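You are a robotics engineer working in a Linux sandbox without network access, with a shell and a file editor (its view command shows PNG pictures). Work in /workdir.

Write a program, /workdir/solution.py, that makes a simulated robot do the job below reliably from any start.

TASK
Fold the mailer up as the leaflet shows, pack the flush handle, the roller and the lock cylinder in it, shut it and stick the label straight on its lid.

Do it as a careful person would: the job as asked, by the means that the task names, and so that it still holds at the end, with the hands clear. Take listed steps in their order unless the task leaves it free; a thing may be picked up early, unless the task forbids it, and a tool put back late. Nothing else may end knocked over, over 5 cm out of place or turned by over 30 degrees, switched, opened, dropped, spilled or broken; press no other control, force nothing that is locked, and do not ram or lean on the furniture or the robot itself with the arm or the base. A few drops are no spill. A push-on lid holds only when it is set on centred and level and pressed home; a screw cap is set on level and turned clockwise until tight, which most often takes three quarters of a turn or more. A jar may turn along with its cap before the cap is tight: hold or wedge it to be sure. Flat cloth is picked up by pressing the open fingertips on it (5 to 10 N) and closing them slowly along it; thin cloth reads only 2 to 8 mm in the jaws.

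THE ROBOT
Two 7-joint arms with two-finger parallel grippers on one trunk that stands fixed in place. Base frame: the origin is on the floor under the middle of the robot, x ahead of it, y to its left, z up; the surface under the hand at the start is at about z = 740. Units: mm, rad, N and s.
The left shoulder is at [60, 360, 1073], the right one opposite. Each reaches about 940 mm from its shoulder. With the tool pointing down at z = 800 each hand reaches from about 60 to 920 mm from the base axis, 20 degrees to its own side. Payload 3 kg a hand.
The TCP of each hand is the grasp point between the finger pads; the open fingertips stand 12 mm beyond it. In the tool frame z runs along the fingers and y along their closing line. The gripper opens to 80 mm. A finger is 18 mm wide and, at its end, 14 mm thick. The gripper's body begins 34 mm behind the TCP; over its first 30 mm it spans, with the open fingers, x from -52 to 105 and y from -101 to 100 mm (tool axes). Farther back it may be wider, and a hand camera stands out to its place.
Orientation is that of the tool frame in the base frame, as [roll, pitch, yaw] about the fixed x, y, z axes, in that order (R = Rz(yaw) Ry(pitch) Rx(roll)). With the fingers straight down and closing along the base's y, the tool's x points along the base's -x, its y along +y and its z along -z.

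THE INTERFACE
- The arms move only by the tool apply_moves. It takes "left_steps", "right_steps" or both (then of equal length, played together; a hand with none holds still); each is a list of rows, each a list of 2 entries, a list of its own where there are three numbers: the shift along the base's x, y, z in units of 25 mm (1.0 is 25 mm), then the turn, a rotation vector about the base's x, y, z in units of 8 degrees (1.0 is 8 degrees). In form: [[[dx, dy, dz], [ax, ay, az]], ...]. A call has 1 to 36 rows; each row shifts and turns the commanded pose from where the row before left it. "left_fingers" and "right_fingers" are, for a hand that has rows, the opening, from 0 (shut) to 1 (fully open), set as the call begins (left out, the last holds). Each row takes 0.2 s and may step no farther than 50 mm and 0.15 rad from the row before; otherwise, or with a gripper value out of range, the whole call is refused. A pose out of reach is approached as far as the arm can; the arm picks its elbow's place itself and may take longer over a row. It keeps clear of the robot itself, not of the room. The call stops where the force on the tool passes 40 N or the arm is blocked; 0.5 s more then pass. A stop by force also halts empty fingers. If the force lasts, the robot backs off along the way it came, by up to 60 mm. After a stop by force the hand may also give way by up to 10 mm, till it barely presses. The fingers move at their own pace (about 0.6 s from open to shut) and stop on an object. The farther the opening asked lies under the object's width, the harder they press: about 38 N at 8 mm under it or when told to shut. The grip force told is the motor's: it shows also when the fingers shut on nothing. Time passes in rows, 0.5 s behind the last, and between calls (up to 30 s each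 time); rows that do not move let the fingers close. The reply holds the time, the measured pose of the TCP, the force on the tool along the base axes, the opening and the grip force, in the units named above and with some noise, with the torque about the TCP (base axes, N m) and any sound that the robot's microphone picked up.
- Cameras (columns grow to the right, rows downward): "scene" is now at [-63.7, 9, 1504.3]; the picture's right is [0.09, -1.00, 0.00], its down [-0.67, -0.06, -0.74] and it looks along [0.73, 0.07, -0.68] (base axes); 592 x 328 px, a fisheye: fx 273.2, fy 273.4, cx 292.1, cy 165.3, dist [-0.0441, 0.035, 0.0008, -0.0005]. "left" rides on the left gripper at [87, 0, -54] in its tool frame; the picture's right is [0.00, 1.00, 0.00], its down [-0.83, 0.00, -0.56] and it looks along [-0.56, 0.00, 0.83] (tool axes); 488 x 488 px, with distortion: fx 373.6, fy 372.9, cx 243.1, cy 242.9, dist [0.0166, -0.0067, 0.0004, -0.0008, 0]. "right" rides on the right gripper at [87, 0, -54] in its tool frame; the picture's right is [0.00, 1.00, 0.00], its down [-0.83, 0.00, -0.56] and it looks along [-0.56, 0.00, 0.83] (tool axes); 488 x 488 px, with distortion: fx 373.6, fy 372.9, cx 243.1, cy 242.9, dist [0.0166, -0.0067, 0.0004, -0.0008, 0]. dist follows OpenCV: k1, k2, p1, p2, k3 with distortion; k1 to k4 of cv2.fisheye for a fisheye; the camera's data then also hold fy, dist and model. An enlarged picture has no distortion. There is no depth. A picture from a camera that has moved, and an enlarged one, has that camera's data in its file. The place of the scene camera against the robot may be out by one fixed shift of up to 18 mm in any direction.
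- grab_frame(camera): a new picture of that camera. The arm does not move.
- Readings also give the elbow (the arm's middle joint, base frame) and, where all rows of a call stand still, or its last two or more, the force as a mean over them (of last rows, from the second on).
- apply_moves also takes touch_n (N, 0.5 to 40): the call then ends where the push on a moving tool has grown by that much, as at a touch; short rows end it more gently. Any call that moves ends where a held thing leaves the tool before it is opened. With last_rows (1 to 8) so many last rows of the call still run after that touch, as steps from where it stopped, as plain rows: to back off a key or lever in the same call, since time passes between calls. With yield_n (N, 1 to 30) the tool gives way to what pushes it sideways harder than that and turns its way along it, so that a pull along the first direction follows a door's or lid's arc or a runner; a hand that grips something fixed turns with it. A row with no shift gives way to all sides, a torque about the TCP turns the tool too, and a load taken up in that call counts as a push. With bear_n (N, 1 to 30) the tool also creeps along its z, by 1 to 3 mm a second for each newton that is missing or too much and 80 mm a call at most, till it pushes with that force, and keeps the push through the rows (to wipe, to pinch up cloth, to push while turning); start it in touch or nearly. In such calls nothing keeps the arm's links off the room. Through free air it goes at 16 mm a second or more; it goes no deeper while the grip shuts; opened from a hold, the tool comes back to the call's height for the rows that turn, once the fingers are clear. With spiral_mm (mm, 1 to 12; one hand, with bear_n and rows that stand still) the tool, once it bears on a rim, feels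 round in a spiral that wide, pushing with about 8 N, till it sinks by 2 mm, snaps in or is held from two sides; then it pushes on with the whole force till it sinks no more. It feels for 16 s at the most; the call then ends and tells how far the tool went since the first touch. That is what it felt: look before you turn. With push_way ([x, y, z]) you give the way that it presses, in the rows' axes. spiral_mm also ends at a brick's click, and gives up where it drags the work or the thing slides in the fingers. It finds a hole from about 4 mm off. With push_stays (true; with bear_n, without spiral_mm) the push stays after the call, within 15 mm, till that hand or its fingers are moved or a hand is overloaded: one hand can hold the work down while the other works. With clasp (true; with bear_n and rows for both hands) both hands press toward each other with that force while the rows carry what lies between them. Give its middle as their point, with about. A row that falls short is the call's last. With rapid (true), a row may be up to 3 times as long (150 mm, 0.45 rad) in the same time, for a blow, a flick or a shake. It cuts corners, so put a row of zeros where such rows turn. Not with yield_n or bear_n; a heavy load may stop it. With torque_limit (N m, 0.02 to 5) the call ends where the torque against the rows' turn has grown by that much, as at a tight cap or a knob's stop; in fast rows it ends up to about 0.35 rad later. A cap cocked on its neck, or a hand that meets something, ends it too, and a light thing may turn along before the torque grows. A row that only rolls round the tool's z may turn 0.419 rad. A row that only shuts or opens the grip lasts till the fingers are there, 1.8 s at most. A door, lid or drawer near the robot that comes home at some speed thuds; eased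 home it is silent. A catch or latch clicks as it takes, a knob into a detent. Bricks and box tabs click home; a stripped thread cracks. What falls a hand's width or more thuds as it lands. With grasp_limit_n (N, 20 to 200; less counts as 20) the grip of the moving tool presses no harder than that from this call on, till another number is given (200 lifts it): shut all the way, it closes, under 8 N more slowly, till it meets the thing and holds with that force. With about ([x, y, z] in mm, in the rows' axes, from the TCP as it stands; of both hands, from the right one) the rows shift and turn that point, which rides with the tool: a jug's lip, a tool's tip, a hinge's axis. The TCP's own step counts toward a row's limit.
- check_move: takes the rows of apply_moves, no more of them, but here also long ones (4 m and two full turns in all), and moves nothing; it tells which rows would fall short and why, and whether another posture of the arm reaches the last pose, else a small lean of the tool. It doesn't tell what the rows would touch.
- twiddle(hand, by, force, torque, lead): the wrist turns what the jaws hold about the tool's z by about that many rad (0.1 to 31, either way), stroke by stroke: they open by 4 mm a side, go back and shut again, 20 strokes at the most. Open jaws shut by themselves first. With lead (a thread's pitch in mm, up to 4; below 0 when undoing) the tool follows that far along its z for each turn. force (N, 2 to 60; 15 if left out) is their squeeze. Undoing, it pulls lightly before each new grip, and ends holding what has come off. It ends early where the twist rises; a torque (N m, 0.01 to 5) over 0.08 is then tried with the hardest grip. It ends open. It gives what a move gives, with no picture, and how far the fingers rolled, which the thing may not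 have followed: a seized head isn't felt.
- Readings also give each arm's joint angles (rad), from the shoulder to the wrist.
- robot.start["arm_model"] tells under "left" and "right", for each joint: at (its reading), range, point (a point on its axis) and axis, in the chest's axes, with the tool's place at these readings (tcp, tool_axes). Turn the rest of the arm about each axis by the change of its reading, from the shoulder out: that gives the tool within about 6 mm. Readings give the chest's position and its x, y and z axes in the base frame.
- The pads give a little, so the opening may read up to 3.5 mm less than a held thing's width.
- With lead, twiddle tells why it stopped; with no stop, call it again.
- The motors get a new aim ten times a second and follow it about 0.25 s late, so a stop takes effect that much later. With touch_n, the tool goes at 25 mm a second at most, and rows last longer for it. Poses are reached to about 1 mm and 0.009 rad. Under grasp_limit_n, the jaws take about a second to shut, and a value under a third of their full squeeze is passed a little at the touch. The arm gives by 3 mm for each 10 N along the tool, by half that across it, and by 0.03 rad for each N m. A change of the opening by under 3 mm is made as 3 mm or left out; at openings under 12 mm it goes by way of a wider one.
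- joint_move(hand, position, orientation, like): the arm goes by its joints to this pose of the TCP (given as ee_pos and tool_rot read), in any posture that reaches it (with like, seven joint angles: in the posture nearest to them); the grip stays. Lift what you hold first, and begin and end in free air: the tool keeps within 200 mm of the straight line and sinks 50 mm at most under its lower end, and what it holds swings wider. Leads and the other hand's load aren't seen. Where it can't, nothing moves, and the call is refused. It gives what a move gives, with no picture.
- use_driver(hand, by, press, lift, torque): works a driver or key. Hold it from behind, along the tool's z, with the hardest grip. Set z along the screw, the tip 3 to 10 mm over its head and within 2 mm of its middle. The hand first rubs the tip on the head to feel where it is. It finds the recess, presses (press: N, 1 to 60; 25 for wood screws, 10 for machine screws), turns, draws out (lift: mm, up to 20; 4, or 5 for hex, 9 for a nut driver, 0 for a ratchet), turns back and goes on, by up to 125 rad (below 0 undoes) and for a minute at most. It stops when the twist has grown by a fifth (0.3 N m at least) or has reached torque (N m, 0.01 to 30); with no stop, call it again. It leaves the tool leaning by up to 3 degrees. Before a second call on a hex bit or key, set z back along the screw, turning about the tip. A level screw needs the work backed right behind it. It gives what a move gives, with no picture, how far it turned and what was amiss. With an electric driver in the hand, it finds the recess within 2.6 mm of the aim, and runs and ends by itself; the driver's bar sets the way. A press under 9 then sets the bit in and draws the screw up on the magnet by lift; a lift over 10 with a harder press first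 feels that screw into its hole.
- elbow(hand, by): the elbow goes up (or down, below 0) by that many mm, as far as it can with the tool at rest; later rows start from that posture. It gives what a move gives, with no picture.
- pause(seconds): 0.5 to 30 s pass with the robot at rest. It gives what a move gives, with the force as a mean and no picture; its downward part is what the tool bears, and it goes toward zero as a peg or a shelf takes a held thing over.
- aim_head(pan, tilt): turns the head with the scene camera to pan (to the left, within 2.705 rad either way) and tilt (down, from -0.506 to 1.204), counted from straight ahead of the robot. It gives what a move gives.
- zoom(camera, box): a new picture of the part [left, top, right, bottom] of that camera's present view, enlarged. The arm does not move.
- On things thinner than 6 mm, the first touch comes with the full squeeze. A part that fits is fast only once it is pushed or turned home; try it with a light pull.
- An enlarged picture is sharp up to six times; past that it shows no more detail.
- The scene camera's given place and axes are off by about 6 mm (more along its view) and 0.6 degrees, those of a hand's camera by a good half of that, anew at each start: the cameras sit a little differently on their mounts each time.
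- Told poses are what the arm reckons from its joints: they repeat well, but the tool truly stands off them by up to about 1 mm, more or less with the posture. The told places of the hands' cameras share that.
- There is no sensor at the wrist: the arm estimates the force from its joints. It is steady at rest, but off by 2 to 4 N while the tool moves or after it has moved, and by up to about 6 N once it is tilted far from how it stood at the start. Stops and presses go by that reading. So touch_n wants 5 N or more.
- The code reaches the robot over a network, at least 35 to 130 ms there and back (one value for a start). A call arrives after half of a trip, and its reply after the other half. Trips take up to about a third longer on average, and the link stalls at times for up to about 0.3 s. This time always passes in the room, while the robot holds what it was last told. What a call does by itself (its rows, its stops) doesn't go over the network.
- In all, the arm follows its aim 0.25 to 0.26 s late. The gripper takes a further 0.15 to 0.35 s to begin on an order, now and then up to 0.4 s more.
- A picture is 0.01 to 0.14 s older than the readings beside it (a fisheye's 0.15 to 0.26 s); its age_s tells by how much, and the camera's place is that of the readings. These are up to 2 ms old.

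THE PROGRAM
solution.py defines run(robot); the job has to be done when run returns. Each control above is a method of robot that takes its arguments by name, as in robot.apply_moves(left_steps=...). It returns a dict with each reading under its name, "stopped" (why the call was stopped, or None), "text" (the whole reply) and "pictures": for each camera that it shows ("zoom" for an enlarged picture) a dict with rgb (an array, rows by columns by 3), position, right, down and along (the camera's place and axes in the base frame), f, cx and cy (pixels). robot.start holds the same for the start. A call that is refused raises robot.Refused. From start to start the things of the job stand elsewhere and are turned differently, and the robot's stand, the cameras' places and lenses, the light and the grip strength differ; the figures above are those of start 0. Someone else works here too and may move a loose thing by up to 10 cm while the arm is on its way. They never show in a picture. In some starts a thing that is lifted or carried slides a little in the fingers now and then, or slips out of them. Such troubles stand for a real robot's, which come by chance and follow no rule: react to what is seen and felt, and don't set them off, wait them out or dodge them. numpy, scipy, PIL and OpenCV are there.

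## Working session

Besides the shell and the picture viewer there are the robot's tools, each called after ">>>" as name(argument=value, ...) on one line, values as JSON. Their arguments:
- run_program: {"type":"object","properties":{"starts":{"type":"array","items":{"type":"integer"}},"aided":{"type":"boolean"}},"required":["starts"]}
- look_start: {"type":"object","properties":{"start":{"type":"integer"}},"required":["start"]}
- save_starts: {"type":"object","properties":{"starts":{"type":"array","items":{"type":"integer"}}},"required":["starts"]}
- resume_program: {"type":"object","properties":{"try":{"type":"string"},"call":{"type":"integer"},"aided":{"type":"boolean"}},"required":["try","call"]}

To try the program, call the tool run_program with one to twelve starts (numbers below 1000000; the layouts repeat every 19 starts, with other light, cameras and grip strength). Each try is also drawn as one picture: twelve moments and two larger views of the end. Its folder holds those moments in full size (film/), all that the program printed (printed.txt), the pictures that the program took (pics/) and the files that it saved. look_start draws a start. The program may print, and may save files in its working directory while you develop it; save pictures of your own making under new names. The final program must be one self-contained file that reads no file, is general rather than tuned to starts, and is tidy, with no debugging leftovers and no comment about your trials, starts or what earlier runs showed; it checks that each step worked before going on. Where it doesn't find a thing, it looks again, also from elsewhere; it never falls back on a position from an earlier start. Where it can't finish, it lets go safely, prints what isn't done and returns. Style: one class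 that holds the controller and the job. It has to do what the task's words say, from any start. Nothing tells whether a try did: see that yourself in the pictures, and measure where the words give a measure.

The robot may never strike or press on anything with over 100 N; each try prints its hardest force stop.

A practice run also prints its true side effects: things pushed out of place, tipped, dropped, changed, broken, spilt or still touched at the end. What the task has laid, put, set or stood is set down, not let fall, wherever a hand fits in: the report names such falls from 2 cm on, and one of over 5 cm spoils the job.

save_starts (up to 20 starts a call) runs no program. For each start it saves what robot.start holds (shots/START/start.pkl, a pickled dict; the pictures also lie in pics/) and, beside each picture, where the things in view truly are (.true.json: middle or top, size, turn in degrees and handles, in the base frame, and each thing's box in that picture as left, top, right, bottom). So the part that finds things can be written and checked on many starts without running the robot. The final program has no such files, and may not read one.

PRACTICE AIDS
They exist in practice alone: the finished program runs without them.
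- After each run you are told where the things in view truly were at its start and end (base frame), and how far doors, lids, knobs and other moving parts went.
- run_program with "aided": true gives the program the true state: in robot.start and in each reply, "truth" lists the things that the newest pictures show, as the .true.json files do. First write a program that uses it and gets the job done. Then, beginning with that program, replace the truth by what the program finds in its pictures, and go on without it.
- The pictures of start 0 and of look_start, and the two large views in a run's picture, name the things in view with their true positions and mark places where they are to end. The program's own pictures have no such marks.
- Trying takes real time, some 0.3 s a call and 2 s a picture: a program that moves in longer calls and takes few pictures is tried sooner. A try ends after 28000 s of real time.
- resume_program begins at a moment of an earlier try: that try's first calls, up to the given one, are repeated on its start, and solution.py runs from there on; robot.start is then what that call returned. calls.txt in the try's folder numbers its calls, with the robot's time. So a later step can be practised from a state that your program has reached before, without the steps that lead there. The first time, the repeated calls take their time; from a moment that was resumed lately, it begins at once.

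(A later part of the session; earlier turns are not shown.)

```bash
cd /workdir && cat src/z_dev.py
```

```text
import pickle, base64, zlib, time, traceback
np.set_printoptions(precision=1, suppress=True, linewidth=200)


LOG = open('calls.pkl', 'wb'); SEEN = open('seen.pkl', 'wb'); OUT = open('log.txt', 'w'); say = print
def print(*a, **k):
    say(*a, **k, file=OUT, flush=True)
    if a and str(a[0]).startswith(('Trouble', 'Not done')): say(' '.join(map(str, a))[:110])


class Counter:
    def __init__(s, robot, n): s._r = robot; s.n = n; s.truth = {}; s.start = robot.start; s.Refused = robot.Refused; s.upd(robot.start)
    def upd(s, r):
        s.fresh = {t['name']: t for t in r.get('truth') or []}; s.truth.update(s.fresh)
    def __getattr__(s, name):
        def call(**k):
            s.n += 1
            try: r = getattr(s._r, name)(**k)
            except s.Refused as e: print('  [%d] REFUSED' % s.n, name, str(e)[:160]); raise
            if name in ('zoom', 'grab_frame'): s.upd(r)
            elif name != 'check_move': pickle.dump((s.n, name, k, {a: b for a, b in r.items() if a not in ('pictures', 'truth', 'arm_model')}, where()), LOG); LOG.flush()
            if name == 'check_move': s.check = ' '.join('%s: %s' % (h, str(r.get(h + ' hand would fall short'))[:110]) for h in HANDS if r.get(h + ' hand would fall short'))
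            return r
        return call


def where(frames=None):
    names = [f for f in (frames or traceback.extract_stack()) if f.name not in ('move', 'run', 'call', 'take', 'where', 'script', 'attempt', '<module>', '<lambda>', 'st', 'act') and f.filename == where.__code__.co_filename]
    return ' < '.join('%s:%d' % (f.name, f.lineno) for f in names[::-1][:4])
def true_name(n): return 'mailer ' + {'front': 'front wall', 'back': 'back wall', 'tuck': 'tuck flap'}.get(n, n.replace('wing', 'lid wing').replace('outer', 'outer wall').replace('inner', 'inner wall').replace('top', 'wall top'))
def short(n): return n.replace('left ', 'L').replace('right ', 'R').replace('front ear', 'fe').replace('back ear', 'be')


class Dev(MailerJob):
    KEEP = ('state', 'aim', 'table_tint', 'table_light', 'items', 'overview', 'label', 'edge', 'table', 'room', 'head_room', 'off_way', 'origin', 'heading', 'work', 'shown', 'backdrop', 'locked', 'fetched', 'taken', 'hold')
    shown = {}

    def force(s, h): return s.heading.inv().apply(s.reading[h + '_force'])

    def st(s, tag, end='\n'):
        print('  [%d] %s' % (s.robot.n, tag), ' | '.join('%s p%s e%s F%s o%.1f q%s' % (h[0], s.to_work(s.measured(h))[0].round(), s.heading.inv().apply(s.measured(h)[0] - s.aim[h][0]), s.force(h).round(), s.opening(h), s.joints(h)) for h in HANDS if not s.parked(h)), end=end)

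    def take(s, r):
        super().take(r)
        if r['stopped']: s.st('STOP ' + r['stopped'][:90] + ' @ ' + where() + '\n       ')
        for l in r['text'].splitlines():
            if 'short' in l or 'reach' in l: print('  [%d] !' % s.robot.n, l[:200], where())
        if 'heard' in r['text']: print('  [%d]' % s.robot.n, [l for l in r['text'].splitlines() if 'heard' in l][0][:60], where())

    def move(s, paths=None, *a, **k):
        ok = super().move(paths, *a, **k)
        lag = max(np.linalg.norm(s.measured(h)[0] - s.aim[h][0]) for h in HANDS)
        if lag > 14 or VERBOSE: s.st('lag ' + where())
        for h in HANDS:
            if paths and h in paths:
                e = s.follow(h, s.joints(h), [s.measured(h)])[1]
                if e < 0.45: print('  [%d] ease %s %.2f' % (s.robot.n, h, e), s.joints(h), where())
        return ok

    def park_in(s, h, posture):
        super().park_in(h, posture)
        print('  [%d] posture %s %d off %.2f' % (s.robot.n, h, [p is posture for p in POSTURES].index(True), np.abs(s.joints(h) - s.parked_joints(h, posture)).max()))

    def suit(s, h, path):
        r = super().suit(h, path); e = s.ease(h, path)
        if e < 0.7 or not r: print('  [%d] suit %s %.2f' % (s.robot.n, h, e), r, s.to_base(path[0])[0].round(), where())
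        return r

    def can_reach(s, p):
        ok = super().can_reach(p)
        if not ok: print('  [%d] unreachable' % s.robot.n, s.robot.check)
        return ok

    def true_state(s, T=None):
        T = T or s.robot.fresh; out = {n: T[true_name(n)]['now'] for n in CREASES if true_name(n) in T}
        if 'mailer' in T: out.update(x=T['mailer']['centre'][0], y=T['mailer']['centre'][1], yaw=T['mailer']['yaw'], tilt=T['mailer']['tilt'])
        return out

    def picture(s, camera, around=None):
        s.view = super().picture(camera, around); s.view['n'] = s.robot.n
        pickle.dump(dict(view={k: v for k, v in s.view.items() if k not in ('rgb', 'chroma', 'hidden')}, state=dict(s.state), truth=s.robot.fresh, where=where(), items=dict(s.items), locked=set(s.locked), label=s.label,
                         reading={k: v for k, v in s.reading.items() if k not in ('pictures', 'truth', 'arm_model')}, tint=s.table_tint, light=s.table_light), SEEN); SEEN.flush()
        return s.view

    def ang(s, tag='', cams=('scene',)):
        t = {}
        for c in cams: s.robot.grab_frame(camera=c); t.update(s.true_state())
        loc = s.to_work((vec(t['x'], t['y'], TABLE), NEUTRAL))[0][:2] if 'x' in t else ''
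        print('  [%d] %s true:' % (s.robot.n, tag), loc, t.get('yaw'), t.get('tilt'), ' '.join('%s=%d' % (short(n), round(t[n])) for n in CREASES if n in t and abs(t[n] - s.shown.get(n, 0)) > 1.5))
        s.shown = {**s.shown, **t}

    def measure(s, views, changed=()):
        s.share = super().measure(views, changed); return s.share

    def look(s, changed=(), more=()):
        before = dict(s.state); T = dict(s.robot.fresh) if more else {}
        try: super().look(changed, more)
        finally:
            t = s.true_state({**T, **s.robot.fresh})
            if not t:
                print('  [%d] look %.2f' % (s.robot.n, s.share), s.mailer_place(), ' '.join('%s=%d' % (short(n), round(s.state[n])) for n in CREASES if abs(s.state[n] - s.shown.get(n, 0)) > 2.5)); s.shown = dict(s.state)
            else:
                d = [wrap(s.state[k] - t[k]) for k in ('x', 'y', 'yaw')] if 'x' in t else []
                print('  [%d] look %.2f moved%s err%s' % (s.robot.n, s.share, vec(*[wrap(t.get(k, s.state[k]) - before[k]) for k in ('x', 'y', 'yaw')]), np.array(d)), 'tilt%d' % t['tilt'] if t.get('tilt') else '',
                      ' '.join('%s=%d(%+d)' % (short(n), round(t[n]), round(s.state[n] - t[n])) for n in CREASES if n in t and (n in changed or abs(t[n] - s.shown.get(n, 0)) > 3.5 or abs(s.state[n] - t[n]) > 6)))
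                s.shown = {**s.shown, **t}

    def unmoved(s):
        r = super().unmoved()
        if not r: print('  [%d] NOT unmoved' % s.robot.n, s.mailer_place(), [s.true_state().get(k) for k in ('x', 'y', 'yaw')], where())
        return r

    def locate(s, name):
        r = super().locate(name); t = s.robot.truth.get(name)
        if t and (VERBOSE or r > 4 or np.linalg.norm(s.items[name][:2] - t['centre'][:2]) > 7):
            print('  [%d] locate' % s.robot.n, name, s.items[name], 'changed %.0f' % r, 'err', s.items[name][:2] - t['centre'][:2], '%.0f' % wrap(s.items[name][2] - t['yaw'], 180))
        return r

    def in_tray(s, name):
        r = super().in_tray(name); t = s.robot.fresh.get(name)
        print('  [%d] in_tray' % s.robot.n, name, r, t and (s.to_work((vec(*t['centre']), ACROSS))[0], t['tilt'], round(wrap(t['yaw'] - s.state['yaw'], 180))))
        return r

    def find_label(s, view, height, allowed=1):
        r = super().find_label(view, height, allowed); t = s.robot.fresh.get('label')
        print('  [%d] label' % s.robot.n, height, r, t and (s.to_work((vec(*t['centre']), ACROSS))[0] if height < 70 else t['centre'], t['yaw'], t['tilt'], 'rel %.0f' % wrap(t['yaw'] - s.true_state().get('yaw', 0))), 'mine %.1f' % wrap(r[2] - s.state['yaw']) if r is not None else '')
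        return r

    def lay_label(s): print('  hold', s.hold); super().lay_label()

    def cages(s, way):
        r = super().cages(way); print('  cages', len(way), r[:2]); return r

    def plan_places(s):
        way, work = super().plan_places(); print('  edge', s.edge, 'start', way[0], 'stage', way[-1], 'work', work, len(way)); return way, work

    def spare_place(s, name, lean):
        s.spot = super().spare_place(name, lean); print('  [%d] aside' % s.robot.n, name, s.items[name], s.spot, lean); return s.spot

    def save(s, name):
        d = {k: getattr(s, k) for k in s.KEEP if hasattr(s, k)}
        if d.get('overview'): d['overview'] = {**{k: v for k, v in d['overview'].items() if k not in ('chroma', 'card', 'hidden', 'dark')}, 'rgb': np.zeros(d['overview']['rgb'].shape, np.uint8)}
        d.update(n=s.robot.n, arms=s.arms, chest=s.chest, step=name)
        pickle.dump(d, open('ck_%s.pkl' % name, 'wb'))

    def attempt(s, name, action, goals):
        i = [n for n, _, _ in MailerJob.steps(s)].index(name)
        s.save('%02d' % i); print('%02d %s @%d t=%.0f cpu=%.0f' % (i, name, s.robot.n, s.reading['time'], time.process_time()))
        def act():
            try: action()
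            except Trouble as e:
                print('  [%d] raised at' % s.robot.n, where(traceback.extract_tb(e.__traceback__))); raise
        return super().attempt(name, act, goals)

    def steps(s): return super().steps()[int(getattr(s, 'step', 0)):LAST + 1]


def run(robot):
    d = pickle.loads(zlib.decompress(base64.b64decode(CHECKPOINT))) if CHECKPOINT else {'n': 0}
    c = Counter(robot, d.pop('n'))
    if 'arms' in d: c.start = {**c.start, 'arm_model': d['arms']}
    job = Dev(c); job.__dict__.update(d)
    script(job)
    job.save('%02d' % (LAST + 1)); print('end @%d t=%.0f' % (job.robot.n, job.reading['time']))


def trace(j, cams=('scene',)):
    mv = j.move
    def move(*a, **k):
        ok = mv(*a, **k); j.st('m', ''); j.ang('', cams); return ok
    j.move = move


LAST = 99
def script(j): j.run()
```

```bash
cd /workdir && cat src/c_see.py
```

```text
    # ---- pictures

    def picture(self, camera, around=None):
        """A new picture of a camera; with around, one enlarged to hold these points."""
        if around is None:
            view = dict(self.robot.grab_frame(camera=camera)['pictures'][camera])
        else:
            pixels = project(self.corrected(self.overview), around)[0].reshape(-1, 2)
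            height, width = self.overview['rgb'].shape[:2]
            low = np.clip(pixels.min(0), 0, (width - 40, height - 40))
            high = np.clip(pixels.max(0), low + 39, (width - 1, height - 1))
            reply = self.robot.zoom(camera=camera, box=[int(v) for v in (*low, *high)])
            view = dict(reply['pictures']['zoom'])
        return self.prepare(view, camera)

    def prepare(self, view, camera):
        view['camera'] = camera
        view['axes'] = np.stack([view['right'], view['down'], view['along']], 1).astype(float)
        view['position'] = np.array(view['position'], float)
        view['chroma'] = chroma(view['rgb'])
        view['hidden'] = self.robot_mask(view)
        return view

    def corrected(self, view, state=None):
        """A picture's camera with the error of its mount taken out."""
        error = [(state or self.state)[view['camera'], i] for i in range(6)]
        twist = Rotation.from_rotvec(error[3:], degrees=True).as_matrix()
        return {**view, 'position': view['position'] + view['axes'] @ error[:3],
                'axes': view['axes'] @ twist}

    def robot_mask(self, view):
        """The pixels that the arms and hands may cover."""
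        camera = self.corrected(view)
        parts = []
        for hand in HANDS:
            position, rot = self.measured(hand)
            boxes = hand_boxes(self.reading[hand + '_opening'])
            own = hand == view['camera']
            parts += [position + rot.apply(corners(vec(*low) - 2, vec(*high) + 2))
                      for low, high in (boxes[:4] if own else boxes)]
            if not own:
                _, _, rates, joints = self.arm_pose(hand, self.joints(hand))
                shoulder, upper, elbow, wrist = joints[[0, 2, 3, 5]]
                bend, forearm, flex = rates[3:, 3:6].T
                links = [(shoulder, upper, 75), (elbow - 60 * bend, elbow + 60 * bend, 68), (elbow, wrist, 66),
                         (wrist + 340 * forearm, wrist, 68), (wrist + 78 * SIDE[hand] * flex, wrist + 200 * forearm, 62),
                         (wrist, position - rot.apply([0, 0, WRIST]), 60),
                         (*position - rot.apply([[0, 0, 240], [0, 0, 130]]), 56)]
                parts += [np.concatenate([start + BALL * radius, end + BALL * radius]) for start, end, radius in links]
        mask = np.zeros(view['rgb'].shape[:2], np.uint8)
        for part in parts:
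            pixels, depth = project(camera, part)
            if depth.min() > 10:
                fill(mask, pixels, convex=True)
        return mask > 0

    def cardness(self, view):
        """1 where a picture has the colour of card, 0 for the table's, else not a number."""
        if 'card' not in view:
            tint = view['chroma'][..., :2] - self.table_tint[view['camera']]
            level = (tint @ CARD_TINT / (CARD_TINT @ CARD_TINT)).astype(np.float32)
            vivid = cv2.morphologyEx(np.uint8(level > 2.8), cv2.MORPH_OPEN, np.ones((5, 5)))
            unknown = view['hidden'] | (cv2.dilate(vivid, np.ones((7, 7))) > 0)
            view['card'] = np.where(unknown, np.nan, np.clip(level, 0, 1)).astype(np.float32)
        return view['card']

    def from_above(self, view, image, grid, height=0.0, outside=0.0):
        """An image as it falls on the points (rows, columns, 2) of a level plane."""
        points = np.dstack([grid, np.full(grid.shape[:2], TABLE + height)])
        pixels, depth = project(self.corrected(view), points)
        pixels[depth < 10] = -10
        return sample(image, pixels, outside)

    def learn_tint(self, view):
        """Take the table's colour in this camera from the two commonest colours on it."""
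        colours = self.from_above(view, view['chroma'], MAP, outside=np.nan)
        seen = self.from_above(view, np.uint8(~view['hidden']), MAP) > 0
        colours = colours[seen & np.isfinite(colours).all(-1)]
        bins = np.arange(-0.3, 0.6, 0.01)
        counts = cv2.GaussianBlur(np.histogram2d(*colours[:, :2].T, [bins, bins])[0], (0, 0), 1.2)
        both = counts * np.roll(counts, -np.round(CARD_TINT / 0.01).astype(int), (0, 1))
        tint = bins[list(np.unravel_index(both.argmax(), both.shape))] + 0.005
        table = colours[np.linalg.norm(colours[:, :2] - tint, axis=1) < 0.03]
        self.table_tint[view['camera']] = np.median(table[:, :2], 0)
        self.table_light[view['camera']] = np.median(table[:, 2])

    # ---- the mailer in pictures

    def mailer_points(self):
        frames = panel_frames(self.state)
        return np.concatenate([panel_points(frames, name, panel[3]) for name, panel in PANELS.items()])

    @staticmethod
    def silhouette(camera, frames):
        mask = np.zeros(camera['rgb'].shape[:2], np.uint8)
        for name, panel in PANELS.items():
            faces = [panel_points(frames, name, panel[3], face) for face in (-1, 1)]
            pixels, depth = project(camera, np.concatenate(faces))
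            if depth.min() > 10:
                fill(mask, pixels, convex=True)
        return mask

    def learn_backdrop(self, view):
        """Note what looks like card or its cuts, but isn't, in an enlarged picture of the head's."""
        mailer = cv2.dilate(self.silhouette(self.corrected(view), panel_frames(self.state)), np.ones((15, 15)))
        lookalike = ((self.cardness(view) > 0.5) | (self.darkness(view) > 0.2)) & (mailer == 0)
        self.backdrop = cv2.dilate(np.uint8(lookalike), np.ones((3, 3))), homography(view)

    def mailer_picture(self, margin=35):
        view = self.picture('scene', self.mailer_points()[:, None] + corners((-margin, -margin, 0), (margin, margin, 0)))
        if self.backdrop:
            mask, to_pixels = self.backdrop
            view['hidden'] |= cv2.warpPerspective(mask, homography(view) @ np.linalg.inv(to_pixels),
                                                  view['hidden'].shape[::-1]) > 0
        return view

    def search_mailer(self, view, yaws):
        """Find the mailer anywhere on the table; returns whether it was found."""
        card = np.nan_to_num(2 * self.from_above(view, self.cardness(view), MAP, outside=np.nan) - 1)
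        half = 100
        card = np.pad(card, half).astype(np.float32)
        eye = self.corrected(view)['position']
        best = (-np.inf, None, None)
        for yaw in yaws:
            frames = panel_frames({**self.state, 'yaw': yaw})
            shape = np.zeros((2 * half + 1,) * 2, np.uint8)
            for name, panel in PANELS.items():
                points = panel_points(frames, name, panel[3]) - eye
                points = eye + points * (TABLE - eye[2]) / points[:, 2:]
                fill(shape, (points[:, 1::-1] - (self.state['y'], self.state['x'])) / CELL + half)
            rim = cv2.dilate(shape, np.ones((7, 7))) - shape
            template = (shape.astype(np.float32) - rim) / float(shape.sum() + rim.sum())
            _, score, _, (column, row) = cv2.minMaxLoc(cv2.matchTemplate(card, template, cv2.TM_CCORR))
            if score > best[0]:
                best = (score, MAP[row, column], yaw)
        if best[0] > 0.3:
            self.state.update(x=float(best[1][0]), y=float(best[1][1]), yaw=wrap(best[2]))
        return best[0] > 0.5

    def darkness(self, view):
        """How much each pixel lies on a thin dark line, as the card's flutes are where cut."""
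        if 'dark' not in view:
            dip = cv2.morphologyEx(view['chroma'][..., 2], cv2.MORPH_BLACKHAT, np.ones((9, 9)))
            dip = cv2.GaussianBlur(np.clip((dip - 0.08) / 0.4, 0, 1), (0, 0), 1)
            view['dark'] = np.where(view['hidden'], np.nan, dip).astype(np.float32)
        return view['dark']

    @staticmethod
    def flutes_in_sight(eye, frames, slant=0.0):
        """Which rim points lie on cuts across the flutes that face the eye, unhidden by any panel.

        Panels that are seen edge on, to within the sine slant, don't count.
        """
        points = rim_points(frames)
        rays = eye - points
        facing, broadside = ((way * rays).sum(1) / np.linalg.norm(rays, axis=1) for way in (
            rim_points(frames, 0, RIM_OUTS) - points, rim_points(frames, 2 / CARD) - points))
        rows = np.flatnonzero(CUT & (np.abs(RIM_OUTS[:, 1]) > 0.6) & (facing > 0.4) & (np.abs(broadside) >= slant))
        for name, (rot, shift) in frames.items():
            start, ray = (points[rows] - shift) @ rot, rays[rows] @ rot
            share = -start[:, 2] / (ray[:, 2] + 1e-9)
            hit = (start + share[:, None] * ray)[:, :2]
            rows = rows[~((share > 0.004) & inside(PANELS[name][3], hit, -2))]
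        return rows

    def match_edges(self, view, state, reach, skip):
        """Pair points of the mailer's silhouette and of its dark cuts with such edges near them."""
        camera, frames = self.corrected(view, state), panel_frames(state)
        (inner, depth), (outer, _), (ahead, _) = (
            project(camera, rim_points(frames, *values)) for values in ((1,), (-1,), (1, RIM_OUTS[:, ::-1] * (1, -1))))
        across = (ahead - inner)[:, ::-1] * (1, -1)
        across /= np.linalg.norm(across, axis=1, keepdims=True) + 1e-9
        rows, normal = np.tile(np.arange(len(inner)), 2), np.concatenate([across, -across])
        face = np.where(((inner - outer)[rows] * normal).sum(1) > 0, 1, -1)
        pixel = np.where(face[:, None] > 0, inner[rows], outer[rows])
        beyond = sample(self.silhouette(camera, frames), pixel[:, None] + normal[:, None] * vec(2.5, 4.5)[:, None], 1)
        cuts = self.flutes_in_sight(camera['position'], frames) if view['camera'] == 'scene' else rows[:0]
        keep = (beyond.max(1) == 0) & (depth[rows] > 30)
        rows, normal, face, pixel = (np.concatenate([values[keep], more]) for values, more in (
            (rows, cuts), (normal, across[cuts]), (face, 0 * cuts), (pixel, (inner + outer)[cuts] / 2)))
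        if not len(rows):
            return None
        scale = camera['f'] / depth[rows]
        span = int(np.ceil(reach * np.median(scale))) + 1
        offsets = np.arange(-span, span + 1.0)
        line = pixel[:, None] + normal[:, None] * offsets[:, None]
        fall = sum(weight * sign * sample(self.cardness(view), line - normal[:, None] * sign * k, np.nan)
                   for k, weight in ((1, 0.4), (2, 0.4), (3, 0.2)) for sign in (1, -1))
        along = normal[:, None, ::-1] * (1, -1) * scale[:, None, None]
        dark = sum(sample(self.darkness(view), line + along * k, np.nan) for k in (-2.5, 0, 2.5)) / 2
        strength = np.where(face[:, None] == 0, dark, fall)
        strength[np.isin(RIM_PANELS[rows], list(skip))] = np.nan
        seen = np.isfinite(strength[:, span])
        strength = np.nan_to_num(strength)
        peak = np.clip((strength * (1 - 0.3 * (offsets / span) ** 2)).argmax(1), 1, 2 * span - 1)
        low, top, high = (strength[np.arange(len(peak)), peak + k] for k in (-1, 0, 1))
        found = (top > 0.4) & (top >= np.maximum(low, high)) & (np.minimum(low, high) > 0)
        shift = offsets[peak] + 0.5 * (high - low) / np.maximum(2 * top - low - high, 1e-3)
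        return {'view': view, 'rows': rows[found], 'face': face[found], 'seen': seen.sum(),
                'normal': normal[found] / scale[found, None], 'pixel': (pixel + normal * shift[:, None])[found]}

    def edge_errors(self, matches, state):
        """How far, in mm, each matched point lies off its edge."""
        frames, errors = panel_frames(state), []
        middle = rim_points(frames)
        inward = rim_points(frames, 1) - middle
        for match in matches:
            points = middle[match['rows']] + inward[match['rows']] * match['face'][:, None]
            pixels = project(self.corrected(match['view'], state), points)[0]
            errors.append(((pixels - match['pixel']) * match['normal']).sum(1))
        return np.concatenate(errors)

    def fit(self, views, doubt, reaches, skip=()):
        """Fit the values named in doubt (name: likely error) to the edges in some pictures.

        The panels in skip don't count. Returns the share of the edges in sight that were met.
        """
        keys, spread = list(doubt), np.array(list(doubt.values()), float)
        state, change = dict(self.state), np.zeros(len(keys))

        def changed(by):
            return {**self.state, **{k: self.state[k] + v for k, v in zip(keys, by * spread)}}

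        for reach in reaches:
            matches = [m for m in (self.match_edges(view, state, reach, skip) for view in views) if m]
            if sum(len(m['rows']) for m in matches) < 10:
                return 0.0
            errors = self.edge_errors(matches, state)
            slopes = np.stack([(self.edge_errors(matches, changed(change + step)) - errors) / 0.01
                               for step in 0.01 * np.eye(len(keys))], 1)
            step = np.zeros(len(keys))
            for width in np.geomspace(reach, reach / 4, 6):
                weights = 0.5 / (1 + ((errors + slopes @ step) / width) ** 2) ** 2
                information = slopes.T @ (slopes * weights[:, None]) + np.eye(len(keys))
                step = -np.linalg.solve(information, slopes.T @ (weights * errors) + change)
            change = change + step
            state = changed(change)
        self.state = state
        return (np.abs(errors + slopes @ step) < 1.8).sum() / max(sum(m['seen'] for m in matches), 1)

    def agreement(self, view, state):
        """How well a picture bears out a state, as an area in square mm."""
        camera, frames = self.corrected(view), panel_frames(state)
        pixels, depth = project(camera, rim_points(frames))
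        card = np.nansum(2 * self.cardness(view)[self.silhouette(camera, frames) > 0] - 1)
        pixels = pixels[self.flutes_in_sight(camera['position'], frames, 0.06)]
        pixels = pixels[np.unique(pixels // 4, axis=0, return_index=True)[1]]
        if 'near dark' not in view:
            view['near dark'] = cv2.dilate(np.nan_to_num(self.darkness(view), nan=0.25), np.ones((3, 3)))
        dark = (np.minimum(sample(view['near dark'], pixels[None], 0.25), 0.5) - 0.25).sum() if len(pixels) else 0
        return card * (depth.mean() / camera['f']) ** 2 + 120 * dark

    def scan(self, views, name):
        """Try all angles of a crease, and take another if the pictures clearly ask for it."""
        now = self.state[name]
        least, most = (-75, 110) if 'front ear' in name else {'lid': (-99, 93), 'tilt': (0, 40)}.get(name, (-3, 110))
        angles = [now, *np.arange(least, most, 3.0)]
        self.state[name] = max(angles, key=lambda angle: -abs(angle - now) - 60 * (angle != now) + sum(
            self.agreement(view, {**self.state, name: angle}) for view in views))

    def measure(self, views, changed=()):
        """Fit the mailer to some pictures; the creases named as changed may stand at any angle.

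        Returns the share of the edges in sight that were met.
        """
        place = {'x': 5, 'y': 5, 'yaw': 2}
        moved = set(changed)
        for name in CREASES:
            if PANELS[name][0] in moved:
                moved.add(name)
        self.fit(views, place, (10, 5), moved)
        for name in changed:
            self.scan(views, name)
        creases = {name: 3 for name in CREASES if name not in self.locked}
        return self.fit(views, {**place, **creases, **dict.fromkeys(changed, 6)}, (6, 3, 2))
```

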